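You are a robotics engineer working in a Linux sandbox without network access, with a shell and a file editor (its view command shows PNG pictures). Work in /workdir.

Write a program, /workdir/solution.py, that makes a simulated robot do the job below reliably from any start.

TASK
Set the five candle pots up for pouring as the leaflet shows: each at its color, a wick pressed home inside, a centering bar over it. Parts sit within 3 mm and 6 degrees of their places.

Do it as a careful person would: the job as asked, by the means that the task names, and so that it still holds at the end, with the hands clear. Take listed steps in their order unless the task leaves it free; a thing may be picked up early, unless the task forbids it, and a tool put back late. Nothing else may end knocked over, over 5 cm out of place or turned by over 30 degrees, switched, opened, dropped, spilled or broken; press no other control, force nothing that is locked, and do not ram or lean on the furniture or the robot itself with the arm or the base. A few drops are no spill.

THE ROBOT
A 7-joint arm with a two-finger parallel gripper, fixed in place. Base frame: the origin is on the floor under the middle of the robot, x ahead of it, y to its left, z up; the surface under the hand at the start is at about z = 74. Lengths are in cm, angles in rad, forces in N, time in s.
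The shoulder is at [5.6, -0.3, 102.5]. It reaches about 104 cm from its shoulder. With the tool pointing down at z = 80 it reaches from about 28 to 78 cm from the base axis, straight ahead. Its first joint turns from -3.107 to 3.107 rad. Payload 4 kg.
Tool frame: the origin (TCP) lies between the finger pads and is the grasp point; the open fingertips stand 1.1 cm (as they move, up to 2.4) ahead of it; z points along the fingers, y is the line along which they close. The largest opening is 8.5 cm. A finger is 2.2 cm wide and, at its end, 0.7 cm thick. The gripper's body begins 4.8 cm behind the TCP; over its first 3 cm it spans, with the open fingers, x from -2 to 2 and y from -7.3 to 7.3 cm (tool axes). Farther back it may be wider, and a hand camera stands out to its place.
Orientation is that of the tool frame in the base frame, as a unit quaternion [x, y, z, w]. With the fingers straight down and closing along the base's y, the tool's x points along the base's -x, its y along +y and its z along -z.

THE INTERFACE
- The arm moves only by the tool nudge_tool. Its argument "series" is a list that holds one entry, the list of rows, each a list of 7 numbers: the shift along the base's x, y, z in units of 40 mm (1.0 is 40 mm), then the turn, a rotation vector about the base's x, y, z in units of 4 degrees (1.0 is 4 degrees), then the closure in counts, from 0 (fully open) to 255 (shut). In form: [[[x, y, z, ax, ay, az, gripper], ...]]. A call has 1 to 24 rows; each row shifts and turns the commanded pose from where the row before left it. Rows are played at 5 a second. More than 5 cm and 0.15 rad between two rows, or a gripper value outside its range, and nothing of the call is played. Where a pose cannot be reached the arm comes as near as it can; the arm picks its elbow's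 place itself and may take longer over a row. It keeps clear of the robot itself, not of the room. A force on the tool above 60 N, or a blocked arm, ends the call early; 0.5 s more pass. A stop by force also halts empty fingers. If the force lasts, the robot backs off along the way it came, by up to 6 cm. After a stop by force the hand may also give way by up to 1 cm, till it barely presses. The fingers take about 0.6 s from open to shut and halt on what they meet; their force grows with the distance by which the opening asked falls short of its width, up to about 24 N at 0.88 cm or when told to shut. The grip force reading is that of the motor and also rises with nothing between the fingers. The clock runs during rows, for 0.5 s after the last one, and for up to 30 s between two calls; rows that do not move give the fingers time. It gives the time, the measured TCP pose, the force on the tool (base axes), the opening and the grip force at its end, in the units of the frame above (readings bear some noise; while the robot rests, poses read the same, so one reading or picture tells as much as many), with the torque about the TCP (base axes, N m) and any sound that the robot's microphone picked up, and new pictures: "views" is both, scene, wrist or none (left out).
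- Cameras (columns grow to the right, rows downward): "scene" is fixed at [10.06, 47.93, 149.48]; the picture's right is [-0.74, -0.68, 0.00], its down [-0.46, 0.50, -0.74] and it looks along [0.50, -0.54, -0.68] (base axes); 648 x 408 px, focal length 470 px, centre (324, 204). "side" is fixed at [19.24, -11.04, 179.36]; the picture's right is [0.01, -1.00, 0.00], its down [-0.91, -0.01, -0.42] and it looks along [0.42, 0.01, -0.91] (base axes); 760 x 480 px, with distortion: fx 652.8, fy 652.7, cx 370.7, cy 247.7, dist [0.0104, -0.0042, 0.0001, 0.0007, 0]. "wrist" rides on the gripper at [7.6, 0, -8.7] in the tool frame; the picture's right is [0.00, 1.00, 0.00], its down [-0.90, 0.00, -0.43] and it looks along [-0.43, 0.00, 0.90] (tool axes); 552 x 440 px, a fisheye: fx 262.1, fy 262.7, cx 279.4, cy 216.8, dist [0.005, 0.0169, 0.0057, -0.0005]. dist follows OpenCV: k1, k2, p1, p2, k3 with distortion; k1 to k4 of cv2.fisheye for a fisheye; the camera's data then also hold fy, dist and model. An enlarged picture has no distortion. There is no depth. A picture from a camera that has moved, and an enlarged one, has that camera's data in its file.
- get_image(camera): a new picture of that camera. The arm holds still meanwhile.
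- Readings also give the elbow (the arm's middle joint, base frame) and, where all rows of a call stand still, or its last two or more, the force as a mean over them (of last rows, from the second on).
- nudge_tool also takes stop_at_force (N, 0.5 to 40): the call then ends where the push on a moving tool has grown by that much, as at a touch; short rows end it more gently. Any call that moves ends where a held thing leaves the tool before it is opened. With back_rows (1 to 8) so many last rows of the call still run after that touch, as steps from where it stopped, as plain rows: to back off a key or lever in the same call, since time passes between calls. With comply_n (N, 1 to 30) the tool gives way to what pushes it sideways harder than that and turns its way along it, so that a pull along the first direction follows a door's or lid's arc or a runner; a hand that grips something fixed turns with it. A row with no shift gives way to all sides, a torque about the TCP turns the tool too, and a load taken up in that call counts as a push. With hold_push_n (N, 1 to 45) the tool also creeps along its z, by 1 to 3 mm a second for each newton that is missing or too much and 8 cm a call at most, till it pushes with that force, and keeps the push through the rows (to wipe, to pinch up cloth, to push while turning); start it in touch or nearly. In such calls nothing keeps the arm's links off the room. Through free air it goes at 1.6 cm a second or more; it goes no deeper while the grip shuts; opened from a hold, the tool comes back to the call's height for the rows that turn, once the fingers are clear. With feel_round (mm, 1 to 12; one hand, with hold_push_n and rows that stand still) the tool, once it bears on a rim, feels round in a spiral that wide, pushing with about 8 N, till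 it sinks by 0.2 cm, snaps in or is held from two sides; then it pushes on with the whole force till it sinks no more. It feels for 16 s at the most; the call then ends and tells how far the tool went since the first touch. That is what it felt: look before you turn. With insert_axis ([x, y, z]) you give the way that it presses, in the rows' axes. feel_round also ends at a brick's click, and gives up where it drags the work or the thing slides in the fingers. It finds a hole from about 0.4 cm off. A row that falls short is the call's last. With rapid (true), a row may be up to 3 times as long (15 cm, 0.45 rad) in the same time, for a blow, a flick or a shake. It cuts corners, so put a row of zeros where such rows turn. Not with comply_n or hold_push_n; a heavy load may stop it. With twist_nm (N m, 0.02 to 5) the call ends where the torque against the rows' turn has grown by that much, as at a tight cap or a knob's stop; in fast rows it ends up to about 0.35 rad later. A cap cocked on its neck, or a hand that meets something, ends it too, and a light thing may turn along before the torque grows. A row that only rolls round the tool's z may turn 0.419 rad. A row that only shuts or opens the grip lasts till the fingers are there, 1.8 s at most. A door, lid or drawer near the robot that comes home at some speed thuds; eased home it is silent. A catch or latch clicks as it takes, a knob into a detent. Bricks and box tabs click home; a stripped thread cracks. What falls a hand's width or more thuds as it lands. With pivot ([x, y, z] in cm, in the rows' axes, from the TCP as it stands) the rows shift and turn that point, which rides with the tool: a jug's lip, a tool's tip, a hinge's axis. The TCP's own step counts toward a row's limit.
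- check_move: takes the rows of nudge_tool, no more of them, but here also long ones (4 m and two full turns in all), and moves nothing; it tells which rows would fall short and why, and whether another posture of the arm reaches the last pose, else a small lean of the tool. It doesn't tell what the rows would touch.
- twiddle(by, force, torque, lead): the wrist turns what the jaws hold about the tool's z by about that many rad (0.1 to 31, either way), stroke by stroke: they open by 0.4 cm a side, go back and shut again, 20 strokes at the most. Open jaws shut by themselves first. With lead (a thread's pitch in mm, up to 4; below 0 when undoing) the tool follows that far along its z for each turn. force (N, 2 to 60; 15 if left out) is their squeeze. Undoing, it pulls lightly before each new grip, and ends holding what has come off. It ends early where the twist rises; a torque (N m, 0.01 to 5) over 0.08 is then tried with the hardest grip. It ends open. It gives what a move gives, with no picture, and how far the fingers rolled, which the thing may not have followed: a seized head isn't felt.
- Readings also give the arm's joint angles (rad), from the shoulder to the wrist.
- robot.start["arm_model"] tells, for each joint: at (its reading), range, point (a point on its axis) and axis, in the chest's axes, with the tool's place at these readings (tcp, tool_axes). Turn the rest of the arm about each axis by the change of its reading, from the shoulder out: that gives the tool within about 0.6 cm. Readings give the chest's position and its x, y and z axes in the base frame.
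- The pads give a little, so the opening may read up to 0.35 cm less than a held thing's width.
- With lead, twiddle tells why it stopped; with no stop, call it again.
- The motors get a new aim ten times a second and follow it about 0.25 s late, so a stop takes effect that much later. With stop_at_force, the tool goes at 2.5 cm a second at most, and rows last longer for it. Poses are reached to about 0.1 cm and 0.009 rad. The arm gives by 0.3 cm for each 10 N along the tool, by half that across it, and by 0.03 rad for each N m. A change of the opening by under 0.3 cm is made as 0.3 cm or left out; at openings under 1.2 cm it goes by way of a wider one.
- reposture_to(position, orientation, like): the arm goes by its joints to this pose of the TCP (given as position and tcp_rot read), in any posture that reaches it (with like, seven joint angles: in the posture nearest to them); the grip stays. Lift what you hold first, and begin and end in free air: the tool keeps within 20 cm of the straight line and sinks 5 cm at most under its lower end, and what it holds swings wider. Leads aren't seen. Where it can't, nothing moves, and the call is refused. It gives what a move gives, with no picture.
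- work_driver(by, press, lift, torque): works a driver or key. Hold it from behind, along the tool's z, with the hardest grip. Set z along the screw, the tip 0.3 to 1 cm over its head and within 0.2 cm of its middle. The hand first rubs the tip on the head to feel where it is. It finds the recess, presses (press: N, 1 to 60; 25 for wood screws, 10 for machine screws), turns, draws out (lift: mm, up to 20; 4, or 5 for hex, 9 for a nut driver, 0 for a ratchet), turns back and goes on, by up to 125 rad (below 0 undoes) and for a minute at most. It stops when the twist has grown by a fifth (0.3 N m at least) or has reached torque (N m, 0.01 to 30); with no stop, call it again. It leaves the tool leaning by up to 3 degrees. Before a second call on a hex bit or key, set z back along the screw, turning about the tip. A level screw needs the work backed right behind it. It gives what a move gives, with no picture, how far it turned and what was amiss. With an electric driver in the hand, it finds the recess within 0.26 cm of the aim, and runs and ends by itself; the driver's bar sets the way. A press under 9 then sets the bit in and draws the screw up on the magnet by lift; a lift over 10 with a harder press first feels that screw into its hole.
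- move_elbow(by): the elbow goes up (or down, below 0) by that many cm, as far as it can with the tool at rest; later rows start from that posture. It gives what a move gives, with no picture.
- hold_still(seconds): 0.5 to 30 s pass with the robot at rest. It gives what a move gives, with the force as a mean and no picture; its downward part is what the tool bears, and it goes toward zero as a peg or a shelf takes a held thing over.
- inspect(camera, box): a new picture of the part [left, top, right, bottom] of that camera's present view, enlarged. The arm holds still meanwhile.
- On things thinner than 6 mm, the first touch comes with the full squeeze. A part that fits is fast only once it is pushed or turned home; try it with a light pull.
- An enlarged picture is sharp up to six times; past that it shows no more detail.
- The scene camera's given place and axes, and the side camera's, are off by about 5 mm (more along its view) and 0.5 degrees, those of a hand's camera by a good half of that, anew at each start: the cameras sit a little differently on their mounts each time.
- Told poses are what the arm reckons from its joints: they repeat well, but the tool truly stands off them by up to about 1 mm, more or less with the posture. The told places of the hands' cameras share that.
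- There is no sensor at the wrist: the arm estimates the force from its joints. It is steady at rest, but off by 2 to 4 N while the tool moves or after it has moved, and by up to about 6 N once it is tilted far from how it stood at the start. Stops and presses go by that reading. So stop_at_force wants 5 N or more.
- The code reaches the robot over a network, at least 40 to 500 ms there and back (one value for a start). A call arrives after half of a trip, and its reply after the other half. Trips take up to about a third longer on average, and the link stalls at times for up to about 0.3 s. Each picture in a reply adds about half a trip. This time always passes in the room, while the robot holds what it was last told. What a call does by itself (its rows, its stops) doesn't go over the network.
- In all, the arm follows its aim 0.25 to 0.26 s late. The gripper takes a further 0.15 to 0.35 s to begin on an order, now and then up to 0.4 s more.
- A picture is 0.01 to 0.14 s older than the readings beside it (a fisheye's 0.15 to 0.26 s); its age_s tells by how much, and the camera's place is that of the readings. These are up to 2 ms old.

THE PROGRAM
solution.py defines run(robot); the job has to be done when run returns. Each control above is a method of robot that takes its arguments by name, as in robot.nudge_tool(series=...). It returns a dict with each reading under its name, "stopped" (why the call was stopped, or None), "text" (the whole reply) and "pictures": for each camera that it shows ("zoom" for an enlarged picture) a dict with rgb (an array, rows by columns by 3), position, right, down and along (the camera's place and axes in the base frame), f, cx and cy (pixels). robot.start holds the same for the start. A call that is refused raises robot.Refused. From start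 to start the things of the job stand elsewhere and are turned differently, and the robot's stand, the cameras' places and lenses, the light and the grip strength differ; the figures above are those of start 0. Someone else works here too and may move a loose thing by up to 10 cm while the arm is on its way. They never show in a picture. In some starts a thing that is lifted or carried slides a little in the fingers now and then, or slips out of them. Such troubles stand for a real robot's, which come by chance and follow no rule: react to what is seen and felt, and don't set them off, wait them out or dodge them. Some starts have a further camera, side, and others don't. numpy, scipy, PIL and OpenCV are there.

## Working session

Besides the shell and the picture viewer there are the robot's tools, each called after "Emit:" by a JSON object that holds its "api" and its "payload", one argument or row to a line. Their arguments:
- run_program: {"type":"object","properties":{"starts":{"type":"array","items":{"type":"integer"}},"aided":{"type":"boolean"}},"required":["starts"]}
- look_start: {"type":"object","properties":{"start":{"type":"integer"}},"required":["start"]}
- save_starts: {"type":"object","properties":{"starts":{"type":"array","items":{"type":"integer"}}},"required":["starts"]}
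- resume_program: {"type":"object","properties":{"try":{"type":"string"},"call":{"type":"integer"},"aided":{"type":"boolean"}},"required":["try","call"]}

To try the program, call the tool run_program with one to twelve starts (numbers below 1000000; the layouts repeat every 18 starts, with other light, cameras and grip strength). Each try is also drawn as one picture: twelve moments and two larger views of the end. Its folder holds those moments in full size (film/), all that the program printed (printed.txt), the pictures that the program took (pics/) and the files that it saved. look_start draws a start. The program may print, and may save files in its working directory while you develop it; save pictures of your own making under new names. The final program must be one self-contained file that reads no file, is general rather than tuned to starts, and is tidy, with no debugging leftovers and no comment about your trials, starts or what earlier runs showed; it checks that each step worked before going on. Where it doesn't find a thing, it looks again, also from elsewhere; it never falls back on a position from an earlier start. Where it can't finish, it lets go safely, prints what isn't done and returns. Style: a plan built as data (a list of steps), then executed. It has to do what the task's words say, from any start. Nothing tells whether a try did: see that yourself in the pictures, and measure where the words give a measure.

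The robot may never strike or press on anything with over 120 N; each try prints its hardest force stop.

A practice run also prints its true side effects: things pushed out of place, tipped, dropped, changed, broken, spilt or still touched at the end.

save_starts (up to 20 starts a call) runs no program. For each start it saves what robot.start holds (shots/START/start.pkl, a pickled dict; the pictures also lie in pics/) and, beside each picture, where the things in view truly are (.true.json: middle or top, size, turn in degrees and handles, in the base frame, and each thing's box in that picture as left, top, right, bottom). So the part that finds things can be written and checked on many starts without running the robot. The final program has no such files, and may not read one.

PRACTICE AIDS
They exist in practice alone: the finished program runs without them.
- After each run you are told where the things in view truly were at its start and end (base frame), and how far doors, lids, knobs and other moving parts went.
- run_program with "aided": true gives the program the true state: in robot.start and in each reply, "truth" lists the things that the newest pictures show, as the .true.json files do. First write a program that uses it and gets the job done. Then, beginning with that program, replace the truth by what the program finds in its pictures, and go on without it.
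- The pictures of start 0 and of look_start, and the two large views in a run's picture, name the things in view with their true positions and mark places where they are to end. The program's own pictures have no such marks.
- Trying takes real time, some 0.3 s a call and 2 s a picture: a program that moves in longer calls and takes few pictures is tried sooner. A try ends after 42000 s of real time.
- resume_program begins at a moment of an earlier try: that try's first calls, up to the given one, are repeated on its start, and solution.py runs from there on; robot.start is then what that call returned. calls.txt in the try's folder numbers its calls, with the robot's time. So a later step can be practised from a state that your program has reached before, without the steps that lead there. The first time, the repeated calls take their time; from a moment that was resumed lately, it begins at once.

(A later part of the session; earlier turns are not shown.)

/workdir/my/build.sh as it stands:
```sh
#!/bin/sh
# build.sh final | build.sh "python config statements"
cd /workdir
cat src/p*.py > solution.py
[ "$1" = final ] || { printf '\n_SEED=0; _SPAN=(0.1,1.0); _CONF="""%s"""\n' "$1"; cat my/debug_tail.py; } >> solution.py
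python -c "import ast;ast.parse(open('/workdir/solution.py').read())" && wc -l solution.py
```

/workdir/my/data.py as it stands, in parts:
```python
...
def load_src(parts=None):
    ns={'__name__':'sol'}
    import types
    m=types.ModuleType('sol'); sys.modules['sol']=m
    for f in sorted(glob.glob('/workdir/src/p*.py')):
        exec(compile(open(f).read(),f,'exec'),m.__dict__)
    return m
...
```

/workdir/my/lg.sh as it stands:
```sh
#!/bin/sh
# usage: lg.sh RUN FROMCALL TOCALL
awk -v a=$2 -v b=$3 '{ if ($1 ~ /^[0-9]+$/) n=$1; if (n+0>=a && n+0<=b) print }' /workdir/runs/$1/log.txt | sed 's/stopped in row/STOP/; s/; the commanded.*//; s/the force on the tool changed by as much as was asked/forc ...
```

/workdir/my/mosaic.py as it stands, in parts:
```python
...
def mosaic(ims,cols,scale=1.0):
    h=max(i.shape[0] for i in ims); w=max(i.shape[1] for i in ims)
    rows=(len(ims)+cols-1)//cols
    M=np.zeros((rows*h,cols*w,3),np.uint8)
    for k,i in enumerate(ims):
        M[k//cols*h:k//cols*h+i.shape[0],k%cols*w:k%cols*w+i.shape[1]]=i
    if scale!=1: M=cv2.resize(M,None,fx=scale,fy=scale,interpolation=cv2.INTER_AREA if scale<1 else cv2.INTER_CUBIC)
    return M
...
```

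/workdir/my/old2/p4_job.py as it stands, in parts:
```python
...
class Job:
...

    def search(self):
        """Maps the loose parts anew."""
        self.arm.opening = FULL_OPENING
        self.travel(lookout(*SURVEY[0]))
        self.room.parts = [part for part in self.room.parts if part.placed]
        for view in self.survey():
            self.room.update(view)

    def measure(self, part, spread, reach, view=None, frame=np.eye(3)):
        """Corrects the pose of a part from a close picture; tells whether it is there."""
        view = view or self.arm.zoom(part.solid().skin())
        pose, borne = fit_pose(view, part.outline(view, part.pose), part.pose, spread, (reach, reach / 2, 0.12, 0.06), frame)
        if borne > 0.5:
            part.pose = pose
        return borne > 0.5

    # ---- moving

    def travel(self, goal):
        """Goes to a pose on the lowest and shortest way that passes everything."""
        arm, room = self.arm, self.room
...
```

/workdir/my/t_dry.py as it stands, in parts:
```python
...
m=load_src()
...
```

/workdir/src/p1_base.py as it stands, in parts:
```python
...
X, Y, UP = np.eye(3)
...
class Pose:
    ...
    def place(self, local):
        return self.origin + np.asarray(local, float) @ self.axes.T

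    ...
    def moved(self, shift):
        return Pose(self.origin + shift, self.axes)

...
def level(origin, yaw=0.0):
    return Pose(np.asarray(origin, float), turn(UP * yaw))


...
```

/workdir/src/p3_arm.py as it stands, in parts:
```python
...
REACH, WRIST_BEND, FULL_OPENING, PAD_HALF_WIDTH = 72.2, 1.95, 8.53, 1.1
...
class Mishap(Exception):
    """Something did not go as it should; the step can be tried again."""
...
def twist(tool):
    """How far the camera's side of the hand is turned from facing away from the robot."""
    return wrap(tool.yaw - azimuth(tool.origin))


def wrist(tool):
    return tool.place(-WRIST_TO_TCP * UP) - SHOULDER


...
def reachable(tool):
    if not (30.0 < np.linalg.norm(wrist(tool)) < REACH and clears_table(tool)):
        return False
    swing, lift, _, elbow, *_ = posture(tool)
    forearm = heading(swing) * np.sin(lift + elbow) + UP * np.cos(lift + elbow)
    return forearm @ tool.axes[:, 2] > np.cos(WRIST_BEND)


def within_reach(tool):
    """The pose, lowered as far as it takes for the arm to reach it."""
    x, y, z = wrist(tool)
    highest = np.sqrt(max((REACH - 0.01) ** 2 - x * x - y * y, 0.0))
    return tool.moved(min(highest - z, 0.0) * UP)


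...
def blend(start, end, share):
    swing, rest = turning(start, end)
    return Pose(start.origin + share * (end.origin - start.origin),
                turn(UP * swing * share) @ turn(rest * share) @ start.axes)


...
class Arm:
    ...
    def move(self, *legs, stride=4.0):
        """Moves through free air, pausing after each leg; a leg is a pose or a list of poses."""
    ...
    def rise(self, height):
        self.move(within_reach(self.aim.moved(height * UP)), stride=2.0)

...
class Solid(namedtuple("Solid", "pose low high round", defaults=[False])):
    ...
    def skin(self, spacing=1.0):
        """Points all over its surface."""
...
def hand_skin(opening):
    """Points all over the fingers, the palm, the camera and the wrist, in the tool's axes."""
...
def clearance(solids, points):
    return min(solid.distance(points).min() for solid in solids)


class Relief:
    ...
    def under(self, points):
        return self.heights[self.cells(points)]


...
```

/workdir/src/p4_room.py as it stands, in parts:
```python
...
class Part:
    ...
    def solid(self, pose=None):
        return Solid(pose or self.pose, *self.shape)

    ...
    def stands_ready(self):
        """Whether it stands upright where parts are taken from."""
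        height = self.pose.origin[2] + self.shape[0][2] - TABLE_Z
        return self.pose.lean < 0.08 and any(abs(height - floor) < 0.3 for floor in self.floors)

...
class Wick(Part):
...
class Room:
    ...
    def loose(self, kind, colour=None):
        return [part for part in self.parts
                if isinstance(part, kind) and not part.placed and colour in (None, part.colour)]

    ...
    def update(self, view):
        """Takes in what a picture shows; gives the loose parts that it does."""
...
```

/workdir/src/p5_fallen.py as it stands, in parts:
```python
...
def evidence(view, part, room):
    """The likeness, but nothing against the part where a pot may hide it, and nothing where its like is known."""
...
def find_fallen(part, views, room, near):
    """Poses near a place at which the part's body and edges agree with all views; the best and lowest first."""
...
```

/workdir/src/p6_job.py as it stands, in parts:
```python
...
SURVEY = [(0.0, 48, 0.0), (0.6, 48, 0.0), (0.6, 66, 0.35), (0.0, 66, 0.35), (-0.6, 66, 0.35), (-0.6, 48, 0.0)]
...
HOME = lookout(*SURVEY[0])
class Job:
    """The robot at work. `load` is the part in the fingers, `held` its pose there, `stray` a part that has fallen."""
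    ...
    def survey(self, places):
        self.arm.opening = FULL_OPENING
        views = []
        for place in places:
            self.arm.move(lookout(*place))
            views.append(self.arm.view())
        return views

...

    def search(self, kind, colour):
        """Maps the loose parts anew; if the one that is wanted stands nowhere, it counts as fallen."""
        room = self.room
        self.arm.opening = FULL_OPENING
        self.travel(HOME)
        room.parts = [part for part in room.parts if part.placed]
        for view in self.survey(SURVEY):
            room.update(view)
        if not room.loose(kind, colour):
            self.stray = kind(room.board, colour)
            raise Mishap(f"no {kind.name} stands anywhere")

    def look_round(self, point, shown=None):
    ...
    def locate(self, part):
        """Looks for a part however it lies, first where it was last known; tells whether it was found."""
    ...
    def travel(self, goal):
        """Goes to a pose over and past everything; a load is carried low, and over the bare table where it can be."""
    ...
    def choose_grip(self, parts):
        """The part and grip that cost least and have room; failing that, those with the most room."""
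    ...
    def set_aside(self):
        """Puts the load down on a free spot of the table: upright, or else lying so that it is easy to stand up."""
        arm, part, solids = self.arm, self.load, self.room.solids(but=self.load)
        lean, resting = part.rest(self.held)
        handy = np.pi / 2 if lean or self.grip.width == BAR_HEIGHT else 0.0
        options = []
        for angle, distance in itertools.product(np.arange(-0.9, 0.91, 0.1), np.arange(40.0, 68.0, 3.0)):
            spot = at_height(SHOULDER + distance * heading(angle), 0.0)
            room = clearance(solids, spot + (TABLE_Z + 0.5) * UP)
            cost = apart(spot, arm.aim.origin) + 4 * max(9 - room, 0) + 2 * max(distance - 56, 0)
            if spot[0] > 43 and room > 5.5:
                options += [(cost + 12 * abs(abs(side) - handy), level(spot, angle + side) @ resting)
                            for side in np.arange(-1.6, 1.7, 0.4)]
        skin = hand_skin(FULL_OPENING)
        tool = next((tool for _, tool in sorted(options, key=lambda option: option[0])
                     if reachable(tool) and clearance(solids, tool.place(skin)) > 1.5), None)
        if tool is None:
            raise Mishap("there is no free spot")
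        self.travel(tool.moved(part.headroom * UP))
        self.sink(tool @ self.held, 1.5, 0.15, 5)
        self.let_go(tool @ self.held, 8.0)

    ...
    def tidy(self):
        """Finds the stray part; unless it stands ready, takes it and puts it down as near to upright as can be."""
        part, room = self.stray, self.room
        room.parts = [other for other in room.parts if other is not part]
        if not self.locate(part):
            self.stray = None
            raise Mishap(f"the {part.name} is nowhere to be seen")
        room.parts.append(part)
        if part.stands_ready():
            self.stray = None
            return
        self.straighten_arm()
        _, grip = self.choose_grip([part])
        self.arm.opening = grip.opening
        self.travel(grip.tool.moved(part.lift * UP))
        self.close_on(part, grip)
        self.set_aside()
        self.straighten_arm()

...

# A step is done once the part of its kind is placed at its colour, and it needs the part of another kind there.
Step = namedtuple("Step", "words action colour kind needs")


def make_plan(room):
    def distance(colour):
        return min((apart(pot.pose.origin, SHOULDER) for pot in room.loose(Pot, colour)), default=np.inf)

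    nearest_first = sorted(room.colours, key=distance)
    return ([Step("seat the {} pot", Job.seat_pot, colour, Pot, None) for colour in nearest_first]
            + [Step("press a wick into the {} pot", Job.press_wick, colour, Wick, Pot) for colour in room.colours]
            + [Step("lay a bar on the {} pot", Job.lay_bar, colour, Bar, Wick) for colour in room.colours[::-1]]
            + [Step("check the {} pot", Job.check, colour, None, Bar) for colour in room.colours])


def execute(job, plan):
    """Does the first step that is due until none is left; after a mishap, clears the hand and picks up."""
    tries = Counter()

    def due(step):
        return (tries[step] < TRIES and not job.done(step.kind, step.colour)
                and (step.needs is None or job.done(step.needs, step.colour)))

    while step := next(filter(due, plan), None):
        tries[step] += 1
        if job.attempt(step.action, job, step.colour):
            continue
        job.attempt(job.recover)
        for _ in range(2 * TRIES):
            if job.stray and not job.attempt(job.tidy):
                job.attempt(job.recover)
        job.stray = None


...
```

```bash
cd /workdir && python - <<'EOF'
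import re
p='src/p6_job.py'; s=open(p).read()
def rep(a,b):
    global s
    assert s.count(a)==1,(s.count(a),a); s=s.replace(a,b)
rep('''    def search(self, kind, colour):
        """Maps the loose parts anew; if the one that is wanted stands nowhere, it counts as fallen."""
        room = self.room
        self.arm.opening = FULL_OPENING
        self.travel(HOME)
        room.parts = [part for part in room.parts if part.placed]
        for view in self.survey(SURVEY):
            room.update(view)
        if not room.loose(kind, colour):
            self.stray = kind(room.board, colour)
            raise Mishap(f"no {kind.name} stands anywhere")
''','''    def search(self):
        """Maps anew where the loose parts stand."""
        room = self.room
        self.arm.opening = FULL_OPENING
        self.travel(HOME)
        room.parts = [part for part in room.parts if part.placed or not part.stands_ready()]
        for view in self.survey(SURVEY):
            room.update(view)

    def ready_parts(self, kind, colour):
        """The loose parts of a kind that stand ready; if there is none, one has fallen and is to be picked up."""
        room = self.room
        if not room.loose(kind, colour):
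            self.search()
        ready = [part for part in room.loose(kind, colour) if part.stands_ready()]
        if not ready:
            self.stray = next(iter(room.loose(kind, colour)), kind(room.board, colour))
            raise Mishap(f"no {kind.name} stands ready")
        return ready
''')
rep('''            if not room.loose(kind, colour):
                self.search(kind, colour)
            part, planned = self.choose_grip(choose(room.loose(kind, colour)))
''','''            part, planned = self.choose_grip(choose(self.ready_parts(kind, colour)))
''')
rep('''        skin = hand_skin(FULL_OPENING)
        tool = next((tool for _, tool in sorted(options, key=lambda option: option[0])
                     if reachable(tool) and clearance(solids, tool.place(skin)) > 1.5), None)
''','''        skin = hand_skin(FULL_OPENING)
        tool = next((tool for _, tool in sorted(options, key=lambda option: option[0])
                     if reachable(tool) and reachable(tool.moved(part.lift * UP))
                     and clearance(solids, tool.place(skin)) > 1.5), None)
''')
rep('''        part, room = self.stray, self.room
        room.parts = [other for other in room.parts if other is not part]
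        if not self.locate(part):
            self.stray = None
            raise Mishap(f"the {part.name} is nowhere to be seen")
        room.parts.append(part)
        if part.stands_ready():
            self.stray = None
            return
''','''        room, part, self.stray = self.room, self.stray, None
        room.parts = [other for other in room.parts if other is not part]
        if not self.locate(part):
            raise Mishap(f"the {part.name} is nowhere to be seen")
        room.parts.append(part)
        if part.stands_ready():
            return
''')
rep('''# A step is done once the part of its kind is placed at its colour, and it needs the part of another kind there.
Step = namedtuple("Step", "words action colour kind needs")
''','''# A step is done once the part of its kind is placed at its colour, and it needs the part of another kind there.
Step = namedtuple("Step", "stage words action colour kind needs")
''')
rep('''    return ([Step("seat the {} pot", Job.seat_pot, colour, Pot, None) for colour in nearest_first]
            + [Step("press a wick into the {} pot", Job.press_wick, colour, Wick, Pot) for colour in room.colours]
            + [Step("lay a bar on the {} pot", Job.lay_bar, colour, Bar, Wick) for colour in room.colours[::-1]]
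            + [Step("check the {} pot", Job.check, colour, None, Bar) for colour in room.colours])
''','''    return ([Step(1, "seat the {} pot", Job.seat_pot, colour, Pot, None) for colour in nearest_first]
            + [Step(2, "press a wick into the {} pot", Job.press_wick, colour, Wick, Pot) for colour in room.colours]
            + [Step(3, "lay a bar on the {} pot", Job.lay_bar, colour, Bar, Wick) for colour in room.colours[::-1]]
            + [Step(4, "check the {} pot", Job.check, colour, None, Bar) for colour in room.colours])
''')
rep('''    """Does the first step that is due until none is left; after a mishap, clears the hand and picks up."""
''','''    """Does the steps stage by stage. After a mishap it clears the hand and picks up, and comes back to that step."""
''')
rep('''    while step := next(filter(due, plan), None):
''','''    while step := min(filter(due, plan), key=lambda step: (step.stage, tries[step]), default=None):
''')
open(p,'w').write(s)
EOF
cd my && python t_grip.py 016_start1 016_start2 016_start5 017_start6 017_start7 017_start9 018_start7 2>&1 | grep -v unreach
```

```text
6_start1 wick [77.5, -10.1, 75.2] 103/101 top->-4 | c2.5 tw0.1 t0.15 w0.32 > tw1.6 t0.34 lean90 | c1.2 tw-1.5 t0.80 w0.32 > tw-1.2 t0.77 lean0 0.8s
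6_start1 bar [66.5, -29.3, 74.9] 90/68 top->-14 | c2.5 tw0.2 t0.20 w7.6 > tw1.6 t0.18 lean90 | c2.0 tw-1.6 t0.90 w7.6 !! there is no clear way 0.5s
6_start1 bar [66.8, 13.2, 74.9] 90/91 top->130 | c4.2 tw0.5 t0.05 w1.4 > tw1.6 t0.05 lean0 0.7s
6_start2 wick [69.1, -27.4, 74.6] 95/94 top->-67 | c2.1 tw-0.7 t0.00 w0.32 > tw1.6 t0.08 lean90 | c1.2 tw-1.5 t0.80 w0.32 > tw-0.8 t0.77 lean0 0.8s
6_start2 wick [65.8, -14.3, 76.2] 99/81 top->134 | c1.3 tw-0.6 t0.50 w0.32 !! there is no clear way 0.8s
6_start5 wick [73.4, -12.7, 75.5] 96/95 top->17 | c1.9 tw0.5 t0.20 w0.32 > tw1.6 t0.29 lean90 | c1.2 tw-1.5 t0.80 w0.32 > tw-0.0 t0.77 lean0 1.1s
6_start5 bar [50.2, -9.0, 75.0] 56/57 top->-74 | c3.8 tw0.5 t0.15 w1.4 > tw1.6 t0.14 lean0 0.4s
7_start6 wick [58.2, 1.0, 79.8] 31/31 top->158 | c0.3 tw-0.4 t0.25 w0.32 > tw-0.0 t0.30 lean0 0.2s
7_start6 bar [66.0, -30.7, 74.9] 90/88 top->-33 | c2.4 tw-0.1 t0.00 w7.6 > tw1.6 t0.03 lean90 | c1.9 tw1.6 t0.70 w7.6 > tw0.8 t0.87 lean0 0.4s
7_start6 bar [50.1, -27.0, 74.9] 90/90 top->142 | c3.2 tw-0.1 t0.75 w7.6 > tw1.6 t0.75 lean90 | c1.9 tw-1.5 t0.70 w7.6 > tw0.8 t0.87 lean0 0.5s
7_start7 pot [77.0, 34.8, 76.7] 90/91 top->18 !! there is no room for the fingers 0.1s
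7_start7 bar [44.5, -25.0, 74.9] 90/89 top->117 | c2.4 tw-0.5 t0.00 w7.6 > tw1.6 t0.02 lean90 | c1.9 tw-1.5 t0.70 w7.6 > tw-0.0 t0.87 lean0 0.4s
7_start9 pot [84.6, 27.8, 76.8] 90/92 top->18 | c2.1 tw-0.0 t0.45 w5.6 > tw1.6 t0.48 lean90 | c1.0 tw-1.6 t0.80 w5.6 !! there is no clear way 0.4s
8_start7 wick [62.9, -6.3, 76.3] 73/73 top->-172 | c2.1 tw0.2 t0.05 w0.32 > tw1.5 t0.25 lean90 | c1.2 tw-1.5 t0.75 w0.32 > tw1.2 t0.82 lean0 1.3s
```

```bash
cd /workdir/my && cat > t_tmp.py <<'EOF'
import t_dry
from t_dry import *
fw=m.find_way
def dbg(start,goal,skin,relief,headroom,cruise,loaded):
    try: return fw(start,goal,skin,relief,headroom,cruise,loaded)
    except m.Mishap:
        print('start',start.origin,m.twist(start),start.axes[:,2],'goal',goal.origin,m.twist(goal),goal.axes[:,2],m.reachable(goal),'cruise',cruise,headroom)
        for s in np.linspace(0,1,9):
            p=m.blend(start,goal,s); off=skin@p.axes.T
            print('  ',p.origin,np.linalg.norm(m.wrist(p)).round(1),m.reachable(p),m.reachable(p.moved(5*m.UP)),m.reachable(p.moved(10*m.UP)),'least %.1f'%(relief.under(p.origin+off)-off[:,2]).max(),'cruising %.1f'%(cruise-off[:,2].min()))
        raise
m.find_way=dbg
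sys.argv=['x','016_start1','016_start2','017_start9']
exec(open('t_grip.py').read())
EOF
python t_tmp.py
```

```text
6_start1 wick [77.5, -10.1, 75.2] 103/101 top->-4 | c2.5 tw0.1 t0.15 w0.32 > tw1.6 t0.34 lean90 | c1.2 tw-1.5 t0.80 w0.32 > tw-1.2 t0.77 lean0 0.8s
start [ 54.691 -25.536  75.832] -1.5585688556856947 [-0.355 -0.698 -0.622] goal [ 54.516 -27.267  77.634] -0.7879836587216325 [-0.166  0.599 -0.783] True cruise 87.5 2.0
   [ 54.691 -25.536  75.832] 60.3 True True True least 75.9 cruising 89.3
   [ 54.669 -25.753  76.057] 56.6 True True True least 76.1 cruising 89.6
   [ 54.647 -25.969  76.283] 54.1 True True True least 76.3 cruising 89.8
   [ 54.625 -26.185  76.508] 53.3 True True True least 76.4 cruising 89.9
   [ 54.603 -26.401  76.733] 54.3 True True True least 76.5 cruising 90.0
   [ 54.582 -26.618  76.958] 56.9 True True True least 76.4 cruising 89.9
   [ 54.56  -26.834  77.183] 60.8 True True True least 76.2 cruising 89.7
   [ 54.538 -27.05   77.409] 65.5 True True True least 76.0 cruising 89.5
   [ 54.516 -27.267  77.634] 70.6 True True False least 75.8 cruising 89.3
6_start1 bar [66.5, -29.3, 74.9] 90/68 top->-14 | c2.5 tw0.2 t0.20 w7.6 > tw1.6 t0.18 lean90 | c2.0 tw-1.6 t0.90 w7.6 !! there is no clear way 0.5s
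6_start1 bar [66.8, 13.2, 74.9] 90/91 top->130 | c4.2 tw0.5 t0.05 w1.4 > tw1.6 t0.05 lean0 0.8s
6_start2 wick [69.1, -27.4, 74.6] 95/94 top->-67 | c2.1 tw-0.7 t0.00 w0.32 > tw1.6 t0.08 lean90 | c1.2 tw-1.5 t0.80 w0.32 > tw-0.8 t0.77 lean0 0.8s
start [ 65.24  -13.741  77.904] -0.5696268148443475 [ 0.335 -0.343 -0.878] goal [45.333 12.764 83.184] 0.3862175840999118 [-0.605 -0.509 -0.612] True cruise 87.5 3.2
   [ 65.24  -13.741  77.904] 49.0 True True True least 82.9 cruising 90.9
   [ 62.752 -10.428  78.564] 49.2 True True True least 83.6 cruising 91.8
   [60.263 -7.115 79.224] 50.9 True True True least 86.1 cruising 92.6
   [57.775 -3.802 79.884] 53.5 True True True least 86.7 cruising 93.2
   [55.287 -0.489 80.544] 56.2 True True True least 87.2 cruising 93.7
   [52.798  2.824 81.204] 58.9 True True True least 82.5 cruising 93.9
   [50.31   6.137 81.864] 61.2 True True True least 80.5 cruising 94.0
   [47.821  9.451 82.524] 63.1 True True True least 80.3 cruising 93.8
   [45.333 12.764 83.184] 64.7 True False False least 80.0 cruising 93.5
6_start2 wick [65.8, -14.3, 76.2] 99/81 top->134 | c1.3 tw-0.6 t0.50 w0.32 !! there is no clear way 0.8s
start [47.316 36.272 76.826] -1.5620713227510503 [ 0.478 -0.535 -0.697] goal [45.774 33.525 80.226] 0.7996478689285031 [-0.049 -0.695 -0.717] True cruise 87.5 2.0
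   [47.316 36.272 76.826] 59.3 True True True least 76.8 cruising 90.3
   [47.123 35.928 77.251] 52.1 True True True least 77.6 cruising 91.1
   [46.93  35.585 77.676] 48.5 True True True least 78.2 cruising 91.7
   [46.738 35.242 78.101] 49.3 True True True least 78.7 cruising 92.2
   [46.545 34.898 78.526] 53.5 True True True least 79.0 cruising 92.5
   [46.352 34.555 78.951] 59.1 True True True least 79.1 cruising 92.6
   [46.159 34.212 79.376] 64.2 True True True least 79.0 cruising 92.5
   [45.966 33.868 79.801] 67.7 True True True least 78.7 cruising 92.2
   [45.774 33.525 80.226] 68.8 True True False least 78.2 cruising 91.7
7_start9 pot [84.6, 27.8, 76.8] 90/92 top->18 | c2.1 tw-0.0 t0.45 w5.6 > tw1.6 t0.48 lean90 | c1.0 tw-1.6 t0.80 w5.6 !! there is no clear way 0.4s
```

```bash
cd /workdir && python - <<'EOF'
p='src/p3_arm.py'; s=open(p).read()
def rep(a,b):
    global s
    assert s.count(a)==1,(s.count(a),a); s=s.replace(a,b)
rep('''def within_reach(tool):
    """The pose, lowered as far as it takes for the arm to reach it."""
    x, y, z = wrist(tool)
    highest = np.sqrt(max((REACH - 0.01) ** 2 - x * x - y * y, 0.0))
    return tool.moved(min(highest - z, 0.0) * UP)
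''','''def within_reach(tool, leeway=20.0):
    """The pose, lowered as far as it takes for the arm to reach it, if the leeway is enough for that."""
    x, y, z = wrist(tool)
    highest = np.sqrt(max((REACH - 0.01) ** 2 - x * x - y * y, 0.0))
    lowered = (tool.moved(-drop * UP) for drop in np.arange(max(z - highest, 0.0), leeway, 0.5))
    return next(filter(reachable, lowered), tool)
''')
rep("self.move(within_reach(self.aim.moved(height * UP)), stride=2.0)","self.move(within_reach(self.aim.moved(height * UP), height), stride=2.0)")
open(p,'w').write(s)
EOF
cd my && python t_grip.py 016_start1 016_start2 016_start5 017_start6 017_start7 017_start9 018_start7 2>&1 | grep -v unreach; python t_dry.py 0 1 2 3 4 5 6 7 8 9 10 11 12 13 14 15 16 17
```

```text
6_start1 wick [77.5, -10.1, 75.2] 103/101 top->-4 | c2.5 tw0.1 t0.15 w0.32 > tw1.6 t0.34 lean90 | c1.2 tw-1.5 t0.80 w0.32 > tw-1.2 t0.77 lean0 0.8s
6_start1 bar [66.5, -29.3, 74.9] 90/68 top->-14 | c2.5 tw0.2 t0.20 w7.6 > tw1.6 t0.18 lean90 | c2.0 tw-1.6 t0.90 w7.6 > tw-0.8 t0.67 lean0 0.5s
6_start1 bar [66.8, 13.2, 74.9] 90/91 top->130 | c4.2 tw0.5 t0.05 w1.4 > tw1.6 t0.05 lean0 0.8s
6_start2 wick [69.1, -27.4, 74.6] 95/94 top->-67 | c2.1 tw-0.7 t0.00 w0.32 > tw1.6 t0.08 lean90 | c1.2 tw-1.5 t0.80 w0.32 > tw-0.8 t0.77 lean0 0.9s
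6_start2 wick [65.8, -14.3, 76.2] 99/81 top->134 | c1.3 tw-0.6 t0.50 w0.32 > tw0.4 t0.91 lean0 0.8s
6_start5 wick [73.4, -12.7, 75.5] 96/95 top->17 | c1.9 tw0.5 t0.20 w0.32 > tw1.6 t0.29 lean90 | c1.2 tw-1.5 t0.80 w0.32 > tw-0.0 t0.77 lean0 1.1s
6_start5 bar [50.2, -9.0, 75.0] 56/57 top->-74 | c3.8 tw0.5 t0.15 w1.4 > tw1.6 t0.14 lean0 0.4s
7_start6 wick [58.2, 1.0, 79.8] 31/31 top->158 | c0.3 tw-0.4 t0.25 w0.32 > tw-0.0 t0.30 lean0 0.2s
7_start6 bar [66.0, -30.7, 74.9] 90/88 top->-33 | c2.4 tw-0.1 t0.00 w7.6 > tw1.6 t0.03 lean90 | c1.9 tw1.6 t0.70 w7.6 > tw0.8 t0.87 lean0 0.4s
7_start6 bar [50.1, -27.0, 74.9] 90/90 top->142 | c3.2 tw-0.1 t0.75 w7.6 > tw1.6 t0.75 lean90 | c1.9 tw-1.5 t0.70 w7.6 > tw0.8 t0.87 lean0 0.5s
7_start7 pot [77.0, 34.8, 76.7] 90/91 top->18 !! there is no room for the fingers 0.1s
7_start7 bar [44.5, -25.0, 74.9] 90/89 top->117 | c2.4 tw-0.5 t0.00 w7.6 > tw1.6 t0.02 lean90 | c1.9 tw-1.5 t0.70 w7.6 > tw-0.0 t0.87 lean0 0.5s
7_start9 pot [84.6, 27.8, 76.8] 90/92 top->18 | c2.1 tw-0.0 t0.45 w5.6 > tw1.6 t0.48 lean90 | c1.0 tw-1.6 t0.80 w5.6 > tw0.8 t0.77 lean0 0.4s
8_start7 wick [62.9, -6.3, 76.3] 73/73 top->-172 | c2.1 tw0.2 t0.05 w0.32 > tw1.5 t0.25 lean90 | c1.2 tw-1.5 t0.75 w0.32 > tw1.2 t0.82 lean0 1.4s
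0 [5, 5, 5] rows 1429 cpu 4
1 [5, 5, 5] rows 1327 cpu 4
2 [5, 5, 5] rows 1434 cpu 5
3 [5, 5, 5] rows 1404 cpu 4
4 [5, 5, 5] rows 1376 cpu 4
5 [5, 5, 5] rows 1355 cpu 4
6 [5, 5, 5] rows 1435 cpu 4
7 [5, 5, 6] rows 1413 cpu 5
8 [5, 5, 6] rows 1413 cpu 4
9 [5, 5, 5] rows 1358 cpu 4
10 [5, 5, 5] rows 1334 cpu 4
11 [5, 5, 5] rows 1354 cpu 4
12 [5, 5, 5] rows 1363 cpu 4
13 [5, 5, 5] rows 1335 cpu 4
14 [5, 5, 5] rows 1402 cpu 4
15 [5, 5, 5] rows 1319 cpu 4
16 [5, 5, 5] rows 1447 cpu 4
17 [5, 5, 8] rows 1346 cpu 5
```

```bash
cd /workdir && sh my/build.sh '_DROP.update(pot=.3,wick=.4,bar=.4); _TIP.update(pot=1.0,bar=.7); _SEED=2; _SPAN=(0.1,0.4)'
```

```text
1753 solution.py
```

Emit:
{"api": "run_program", "payload": {
  "starts": [1,2],
  "aided": true
}}

```text
start 1: the program ran to its end; ended at 1147 s after 562 calls; force stops 0; side effects: none; picture: runs/019_start1/film.png
truly, at the start (base frame, cm): red candle pot middle [74.6, 43.2, 77.1], turned -84.0 degrees; centering bar middle [40.4, -7.0, 74.7], turned 78.0 degrees; cream candle pot middle [73.3, 34.2, 77.1], turned -55.0 degrees; centering bar middle [63.8, -20.6, 74.7], turned -115.0 degrees; teal candle pot middle [47.6, 32.2, 77.1], turned -46.0 degrees; centering bar middle [73.1, -25.6, 74.7], turned -137.0 degrees; yellow candle pot middle [71.0, 22.8, 77.1], turned -79.0 degrees; centering bar middle [45.9, -25.9, 74.7], turned -97.0 degrees; blue candle pot middle [63.8, 42.0, 77.1], turned 116.0 degrees; centering bar middle [61.9, -30.3, 74.7], turned 19.0 degrees; tabbed wick middle [74.3, 11.1, 79.5], turned -94.0 degrees; tabbed wick middle [73.9, 5.9, 79.5], turned -94.0 degrees; tabbed wick middle [73.5, 0.8, 79.5], turned -94.0 degrees; tabbed wick middle [73.2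, -4.4, 79.5], turned -94.0 degrees; tabbed wick middle [72.8, -9.6, 79.5], turned -94.0 degrees
truly, at the end (base frame, cm): red candle pot middle [59.6, 23.8, 77.9], turned -114.0 degrees; centering bar middle [59.8, 15.3, 81.4], turned 0.0 degrees; cream candle pot middle [59.7, 15.4, 77.9], turned -82.0 degrees; centering bar middle [59.6, 23.8, 81.4], turned 180.0 degrees; teal candle pot middle [59.6, 7.0, 77.9], turned -79.0 degrees; centering bar middle [59.7, -9.8, 81.4], turned 180.0 degrees; yellow candle pot middle [59.7, -1.4, 77.9], turned -99.0 degrees; centering bar middle [59.7, -1.4, 81.4], turned 0.0 degrees; blue candle pot middle [59.7, -9.8, 77.9], turned 79.0 degrees; centering bar middle [59.7, 7.0, 81.4], turned 0.0 degrees; tabbed wick middle [59.6, 7.0, 80.1], turned -111.0 degrees; tabbed wick middle [59.7, -9.8, 80.1], turned -109.0 degrees; tabbed wick middle [59.6, 23.8, 80.1], turned -103.0 degrees; tabbed wick middle [59.7, 15.4, 80.1], turned -159.0 degrees; tabbed wick middle [59.7, -1.4, 80.1], turned -81.0 degrees; wick stand middle [73.5, 0.7, 74.8], turned -94.0 degrees
#46 seat_pot Trouble: debug drop: the held thing left the tool
#123 press_wick Trouble: debug drop: the held thing left the tool
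#163 press_wick Trouble: debug drop: the held thing left the tool
#290 tidy Trouble: the wick is nowhere to be seen
#301 press_wick Trouble: debug drop: the held thing left the tool
#404 lay_bar Trouble: debug drop: the held thing left the tool
#430 lay_bar Trouble: debug drop: the held thing left the tool
#486 lay_bar Trouble: debug drop: the held thing left the tool
All five pots are set up.

start 2: the program ran to its end; ended at 1456 s after 656 calls; force stops 0; side effects: none; picture: runs/019_start2/film.png
truly, at the start (base frame, cm): red candle pot middle [82.4, 33.2, 77.1], turned 41.0 degrees; centering bar middle [48.8, -13.0, 74.7], turned -105.0 degrees; cream candle pot middle [72.6, 26.8, 77.1], turned -80.0 degrees; centering bar middle [64.9, -30.4, 74.7], turned 70.0 degrees; teal candle pot middle [60.4, 21.6, 77.1], turned 91.0 degrees; centering bar middle [76.8, -33.2, 74.7], turned -37.0 degrees; yellow candle pot middle [72.2, 15.4, 77.1], turned -60.0 degrees; centering bar middle [42.5, -38.7, 74.7], turned -23.0 degrees; blue candle pot middle [46.0, 25.3, 77.1], turned -17.0 degrees; centering bar middle [56.6, -38.1, 74.7], turned 86.0 degrees; tabbed wick middle [73.5, 2.6, 79.5], turned -105.0 degrees; tabbed wick middle [72.2, -2.4, 79.5], turned -105.0 degrees; tabbed wick middle [70.8, -7.4, 79.5], turned -105.0 degrees; tabbed wick middle [69.5, -12.4, 79.5], turned -105.0 degrees; tabbed wick middle [68.1, -17.4, 79.5], turned -105.0 degrees; wick stand middle [70.8, -7.4, 74.8], turned -105.0 degrees
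truly, at the end (base frame, cm): red candle pot middle [59.6, 8.8, 77.9], turned 19.0 degrees; centering bar middle [59.5, -7.9, 81.4], turned 0.0 degrees; cream candle pot middle [59.7, 0.3, 77.9], turned -101.0 degrees; centering bar middle [59.7, -16.4, 81.4], turned 180.0 degrees; teal candle pot middle [59.6, -8.0, 77.9], turned 69.0 degrees; centering bar middle [59.8, 0.3, 81.4], turned 0.0 degrees; yellow candle pot middle [59.6, -16.5, 77.9], turned -76.0 degrees; centering bar middle [59.7, 8.8, 81.4], turned 180.0 degrees; blue candle pot middle [59.5, -24.8, 77.9], turned -48.0 degrees; centering bar middle [59.6, -24.9, 81.4], turned 180.0 degrees; tabbed wick middle [59.5, -24.8, 80.1], turned -108.0 degrees; tabbed wick middle [59.6, 8.8, 80.1], turned 94.0 degrees; tabbed wick middle [59.7, 0.3, 80.1], turned -101.0 degrees; tabbed wick middle [59.6, -8.0, 80.1], turned -95.0 degrees; tabbed wick middle [59.6, -16.5, 80.1], turned -88.0 degrees; wick stand middle [70.7, -7.6, 74.8], turned -105.0 degrees
#33 seat_pot Trouble: debug drop: the held thing left the tool
#70 seat_pot Trouble: debug drop: the held thing left the tool
#96 seat_pot Trouble: debug drop: the held thing left the tool
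#177 press_wick Trouble: debug drop: the held thing left the tool
#246 press_wick Trouble: debug drop: the held thing left the tool
#386 tidy Trouble: the wick is nowhere to be seen
#441 lay_bar Trouble: debug drop: the held thing left the tool
#484 lay_bar Trouble: debug drop: the held thing left the tool
#545 lay_bar Trouble: debug drop: the held thing left the tool
All five pots are set up.
```

```bash
cd /workdir && for r in 019_start1 019_start2; do echo $r; grep -E "MISHAP|located|^==|set_aside|search|above|^cpu" runs/$r/log.txt | grep -v "above [-0]*0\.[0-3]" | cut -c1-150; done
```

```text
019_start1
== get_bearings
== seat_pot teal
      above 0.95
== seat_pot yellow
!! MISHAP in seat_pot debug drop: the held thing left the tool
      located pot [77.02 25.49 77.11] lean 1 score 0.46 borne 0.85 err [ 0.02 -0.01  0.01] 0 -79.0
== seat_pot blue
== seat_pot cream
== seat_pot red
      above 0.92
== seat_pot yellow
== press_wick blue
!! MISHAP in press_wick debug drop: the held thing left the tool
      located wick [72.93 -9.72 79.71] lean 0 score 0.47 borne 0.74 err [ 0.03 -0.02  0.21] 0 -91.0
== press_wick yellow
== press_wick teal
!! MISHAP in press_wick debug drop: the held thing left the tool
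      located wick [76.59 -8.5  75.25] lean 103 score 0.94 borne 0.67 err [-0.01 -0.1   0.05] 104 -159.0
  - set_aside
      located wick [45.03  7.78 74.53] lean 94 score 0.99 borne 0.77 err [ 0.03 -0.12 -0.07] 95 7.0
  - set_aside
!! MISHAP in tidy the wick is nowhere to be seen
== press_wick cream
!! MISHAP in press_wick debug drop: the held thing left the tool
      located wick [73.55  0.65 79.63] lean 0 score 0.56 borne 0.77 err [ 0.05 -0.05  0.13] 0 -100.0
== press_wick red
== press_wick blue
== press_wick teal
== press_wick cream
  - search
== lay_bar red
!! MISHAP in lay_bar debug drop: the held thing left the tool
      located bar [ 64.57 -37.71  74.67] lean 0 score 0.88 borne 0.84 err [ 0.07 -0.11 -0.03] 0 23.0
== lay_bar cream
!! MISHAP in lay_bar debug drop: the held thing left the tool
      located bar [ 62.34 -32.21  74.63] lean 1 score 1.01 borne 0.77 err [ 0.04 -0.11 -0.07] 0 22.0
== lay_bar teal
== lay_bar yellow
== lay_bar blue
!! MISHAP in lay_bar debug drop: the held thing left the tool
      located bar [ 63.77 -20.66  74.68] lean 0 score 0.94 borne 0.90 err [-0.03 -0.16 -0.02] 0 -115.0
== lay_bar red
== lay_bar cream
== lay_bar blue
== check blue
== check yellow
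== check teal
== check cream
== check red
cpu 127
019_start2
== get_bearings
== seat_pot blue
!! MISHAP in seat_pot debug drop: the held thing left the tool
      located pot [44.17 24.03 77.02] lean 0 score 0.99 borne 0.85 err [-0.13  0.03 -0.08] 0 -19.0
== seat_pot teal
      above 0.91
== seat_pot yellow
!! MISHAP in seat_pot debug drop: the held thing left the tool
      located pot [74.26 15.86 77.07] lean 0 score 0.60 borne 0.92 err [-0.04  0.06 -0.03] 0 -63.0
== seat_pot cream
!! MISHAP in seat_pot debug drop: the held thing left the tool
      located pot [76.24 27.55 77.05] lean 0 score 0.73 borne 0.79 err [-0.16  0.05 -0.05] 0 -79.0
== seat_pot red
== seat_pot blue
      above 0.86
== seat_pot yellow
== seat_pot cream
== press_wick blue
!! MISHAP in press_wick debug drop: the held thing left the tool
      located wick [ 68.05 -17.49  79.59] lean 0 score 0.63 borne 0.88 err [-0.05  0.01  0.09] 0 -104.0
== press_wick yellow
== press_wick teal
== press_wick cream
== press_wick red
!! MISHAP in press_wick debug drop: the held thing left the tool
      located wick [75.06 -6.77 75.2 ] lean 103 score 0.96 borne 0.80 err [ 0.06 -0.07  0.  ] 103 -140.0
  - set_aside
      located wick [46.14 -0.12 74.54] lean 95 score 1.00 borne 0.79 err [-0.06  0.08 -0.06] 95 4.0
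  - set_aside
!! MISHAP in tidy the wick is nowhere to be seen
== press_wick blue
== press_wick red
  - search
== lay_bar red
!! MISHAP in lay_bar debug drop: the held thing left the tool
      located bar [ 40.4  -39.96  74.89] lean 89 score 1.01 borne 0.66 err [-0.   -0.06 -0.01] 90 -20.0
  - set_aside
      located bar [ 44.23 -39.44  74.63] lean 0 score 0.88 borne 0.90 err [ 0.03 -0.04 -0.07] 0 44.0
== lay_bar cream
!! MISHAP in lay_bar debug drop: the held thing left the tool
      located bar [ 54.65 -36.12  74.93] lean 57 score 0.90 borne 0.90 err [ 0.05 -0.02 -0.07] 56 113.0
  - set_aside
      located bar [ 46.36 -27.71  74.63] lean 0 score 1.06 borne 0.93 err [-0.04 -0.01 -0.07] 0 57.0
== lay_bar teal
== lay_bar yellow
!! MISHAP in lay_bar debug drop: the held thing left the tool
      located bar [ 47.61 -25.66  74.66] lean 1 score 1.03 borne 0.92 err [ 0.01 -0.06 -0.04] 0 73.0
== lay_bar blue
== lay_bar red
== lay_bar cream
== lay_bar yellow
  - set_aside
== check blue
== check yellow
== check teal
== check cream
== check red
cpu 161
```

View /workdir/runs/019_start2/film.png

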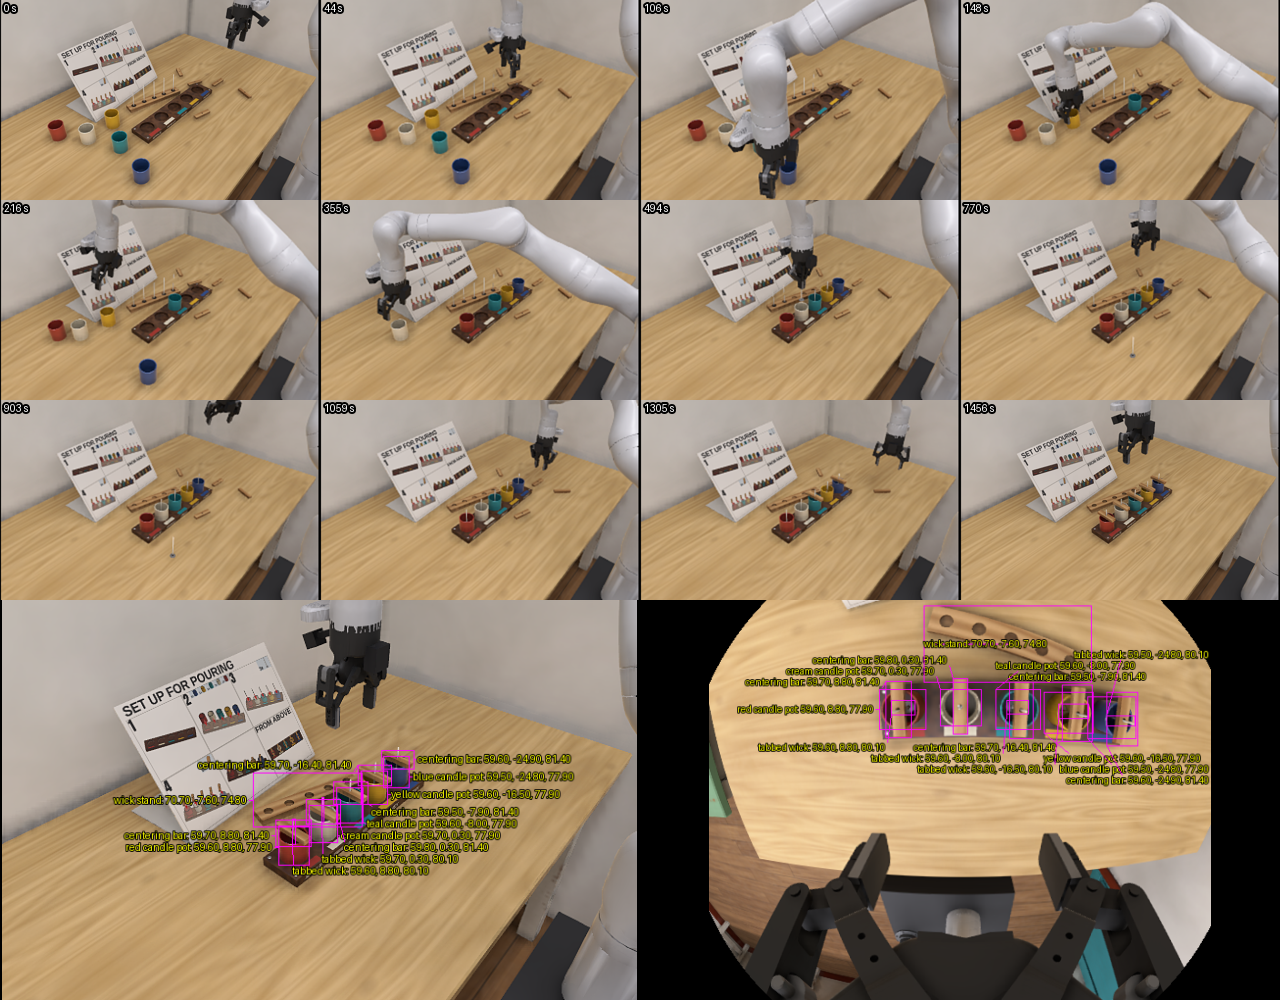

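```bash
cd /workdir && sh my/lg.sh 019_start1 172 225; cat my/t_fall.py; cat my/t_fit.py
```

```text
172 get_image pic 52
173 nudge 12  t356 [58.46, -2.11, 93.01] F [0.7, 2.9, -0.3] w 8.49  
174 get_image pic 53
175 nudge 13  t361 [73.28, -21.03, 92.0] F [-0.5, 2.7, 0.7] w 8.49  
176 inspect pic 54
177 nudge 9  t364 [74.82, -8.18, 92.0] F [0.6, 1.6, 0.7] w 8.49  
178 inspect pic 55
179 nudge 9  t366 [76.31, 4.78, 91.96] F [-1.0, 0.9, -0.1] w 8.49  
180 inspect pic 56
181 nudge 11  t370 [63.62, -6.8, 91.96] F [-0.6, 1.5, -0.3] w 8.49  
182 inspect pic 57
      located wick [76.59 -8.5  75.25] lean 103 score 0.94 borne 0.67 err [-0.01 -0.1   0.05] 104 -159.0
      wick [73.8  -5.   76.31] cost 2.88 twist -0.75 lean 0.10 open 1.4
183 nudge 20  t376 [78.33, -10.75, 84.0] F [0.0, 1.5, 0.5] w 1.4  
184 nudge 2  t377 [78.33, -10.75, 84.0] F [0.1, 1.6, 0.6] w 1.4  
185 nudge 16 saf8 t381 [78.35, -10.8, 76.58] F [0.8, -0.5, 1.0] w 1.4  
186 nudge 2  t382 [78.34, -10.79, 76.58] F [0.3, -0.1, 1.6] w 0.32  
  - set_aside
187 nudge 24  t388 [49.88, -6.6, 80.35] F [0.6, 0.1, 1.4] w 0.32  
188 nudge 16  t392 [44.61, 10.42, 79.87] F [0.5, -0.2, 0.1] w 0.32  
189 nudge 24 saf5 t397 [44.54, 10.36, 76.65] F [0.2, 2.0, 1.2] w 0.32  STOP 23: force
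      above -0.01
190 nudge 2  t398 [44.55, 10.37, 76.67] F [0.1, 2.3, 1.7] w 1.4  
191 nudge 7  t400 [44.53, 10.38, 84.68] F [0.2, 1.1, -0.4] w 1.4  
  - tidy
  - locate
192 nudge 24  t406 [47.74, -4.64, 92.87] F [0.1, 2.2, 1.0] w 8.49  
193 nudge 3  t407 [47.71, -4.75, 92.98] F [-0.7, 2.2, 1.0] w 8.49  
194 get_image pic 58
195 nudge 10  t409 [50.27, 9.05, 93.02] F [0.2, 0.2, -0.2] w 8.49  
196 get_image pic 59
197 nudge 10  t412 [42.58, 20.73, 93.0] F [-0.6, 0.4, 0.7] w 8.49  
198 get_image pic 60
199 nudge 13  t419 [47.47, -4.81, 92.02] F [0.6, 0.7, -0.7] w 8.49  
200 inspect pic 61
201 nudge 9  t421 [50.1, 8.94, 91.99] F [0.4, 0.8, 0.1] w 8.49  
202 inspect pic 62
203 nudge 9  t424 [42.29, 20.62, 92.02] F [0.7, 1.7, -0.3] w 8.49  
204 inspect pic 63
      located wick [45.03  7.78 74.53] lean 94 score 0.99 borne 0.77 err [ 0.03 -0.12 -0.07] 95 7.0
      wick [45.93  3.29 74.89] cost 1.30 twist -1.57 lean 0.80 open 2.5
205 nudge 24  t431 [44.76, 8.85, 89.05] F [-2.0, 0.7, -0.1] w 2.48  
206 nudge 8  t433 [45.07, 7.73, 84.01] F [0.1, 1.3, -1.3] w 2.44  
207 nudge 2  t434 [45.07, 7.74, 84.04] F [0.0, 1.3, -1.3] w 2.44  
208 nudge 16 saf8 t438 [45.02, 7.76, 76.51] F [0.8, 1.1, 0.2] w 2.44  
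209 nudge 2  t439 [45.02, 7.76, 76.51] F [0.8, 1.1, 0.1] w 0.32  
  - set_aside
210 nudge 24  t445 [45.24, 8.59, 82.22] F [-0.2, 1.2, -0.4] w 0.32  
211 nudge 24  t450 [45.4, 9.86, 82.11] F [0.3, -0.1, -0.8] w 0.32  
212 nudge 9  t452 [45.43, 9.95, 81.8] F [0.3, 0.0, 0.1] w 0.32  
213 nudge 24 saf5 t458 [45.48, 9.95, 78.47] F [0.8, 0.3, 0.4] w 0.32  STOP 24: force
      above -0.10
214 nudge 2  t459 [45.47, 9.95, 78.46] F [0.7, 0.4, -0.3] w 1.4  
215 nudge 7  t461 [45.39, 9.95, 86.49] F [-0.5, -0.6, -0.8] w 1.4  
  - tidy
  - locate
216 nudge 24  t466 [47.63, -4.54, 92.7] F [0.5, 1.7, 0.1] w 8.51  
217 nudge 4  t468 [47.67, -4.72, 92.99] F [1.5, 0.2, -0.4] w 8.51  
218 get_image pic 64
219 nudge 10  t471 [50.21, 9.05, 93.04] F [-1.1, -1.0, 0.5] w 8.51  
220 get_image pic 65
221 nudge 10  t473 [42.51, 20.79, 93.05] F [0.1, 0.8, 0.7] w 8.51  
222 get_image pic 66
223 nudge 12  t480 [53.88, 1.63, 91.99] F [0.2, 0.6, 1.3] w 8.51  
224 get_image pic 67
225 nudge 9  t482 [54.83, 15.65, 92.04] F [0.7, 0.6, 2.0] w 8.51  
from falls import *
import time
m=load_src()
K={'pot':m.Pot,'wick':m.Wick,'bar':m.Bar}
for r in sys.argv[1:]:
  for c in cases(r):
    V=[view(e,m) for e in c['entries'] if e['pic'].get('model')=='fisheye'][:4]; R=room(c['entries'][0],m); t=c['truth']
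    part=K[c['kind']](m.level(c['at']),c['colour'] if c['kind']=='pot' else None)
    print(r[2:],c['tag'][1],c['kind'],t['tilt'],*['| %.2f %s %.0f'%(m.find_fallen.score,(part.solid(p).middle-t['centre']).round(1),np.degrees(p.lean)) for p in m.find_fallen(part,V,R,c['at'])],'last %.2f'%m.find_fallen.score)
from falls import *
import time
m=load_src()
K={'pot':m.Pot,'wick':m.Wick,'bar':m.Bar}; ims=[]; kinds=sys.argv[1]
for r in sys.argv[2:]:
  for c in cases(r):
    if c['kind'] not in kinds: continue
    V=[view(e,m) for e in c['entries'] if e['pic'].get('model')=='fisheye'][:4]; Z=[view(e,m) for e in c['entries'] if e['pic'].get('model')!='fisheye'][:4]
    R=room(c['entries'][0],m); t=c['truth']
    part=K[c['kind']](m.level(c['at']),c['colour'] if c['kind']=='pot' else None)
    t0=time.process_time(); g=next(m.find_fallen(part,V,R,c['at']),None)
    if not g or not Z: print(r,c['tag'],'none'); continue
    p=m.fit_fallen(part,Z,R,g)
    if not p: print(r,c['tag'],'no fit',(part.solid(g).middle-t['centre']).round(1),'%.2f'%m.find_fallen.score); continue
    print(r[4:],c['tag'][1],c['kind'],t['tilt'],'score %.2f'%m.find_fallen.score,(part.solid(g).middle-t['centre']).round(1),'%.0f'%np.degrees(g.lean),'->',(part.solid(p).middle-t['centre']).round(1),'%.0f'%np.degrees(p.lean),' '.join('%.0f(%.2f)@%.0f'%((f[1]-.5).sum(),f[1].mean(),np.degrees(f[0].lean)) for f in sorted(m.fit_fallen.fits,key=lambda f:-(f[1]-.5).sum())[:3]),'%.1fs'%(time.process_time()-t0))
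    for v in Z: ims.append(cv2.resize(overlay(m,v,[(part.contour(p.local(v.camera.origin)),p)]),(300,300),interpolation=cv2.INTER_AREA))
    ims+=[np.zeros_like(ims[-1])]*(-len(ims)%4)
cv2.imwrite('a.png',mosaic(ims,4))
```

```bash
cd /workdir/my && cat > t_tmp.py <<'EOF'
from falls import *
m=load_src()
L=pickle.load(open('/workdir/runs/019_start1/log2.pkl','rb'))
V=[view(L[i],m) for i in (64,65,66)]; R=room(L[64],m); part=m.Wick(m.level([45.3,7.7,74.15]))
print([ (t['centre'],t['tilt']) for t in L[65]['truth'] if 'tabbed' in t['name']])
ims=[]
for v in V: ims.append(v.rgb[...,::-1].astype(np.uint8))
for v in V: ims.append(cv2.cvtColor(((m.evidence(v,part,R)+1)*127).astype(np.uint8),cv2.COLOR_GRAY2BGR))
cv2.imwrite('a.png',mosaic(ims,3))
print([(part.solid(p).middle,m.find_fallen.score) for p in m.find_fallen(part,V,R,np.array([45.3,7.7,79]))],m.find_fallen.score)
EOF
python t_tmp.py
```

```text
[([74.3, 11.1, 79.5], 0), ([73.9, 5.9, 79.5], 0), ([73.5, 0.7, 79.5], 0), ([45.1, 8.1, 78.8], 0), ([59.7, -1.4, 80.1], 0)]
[] 0.13413721046726806
```

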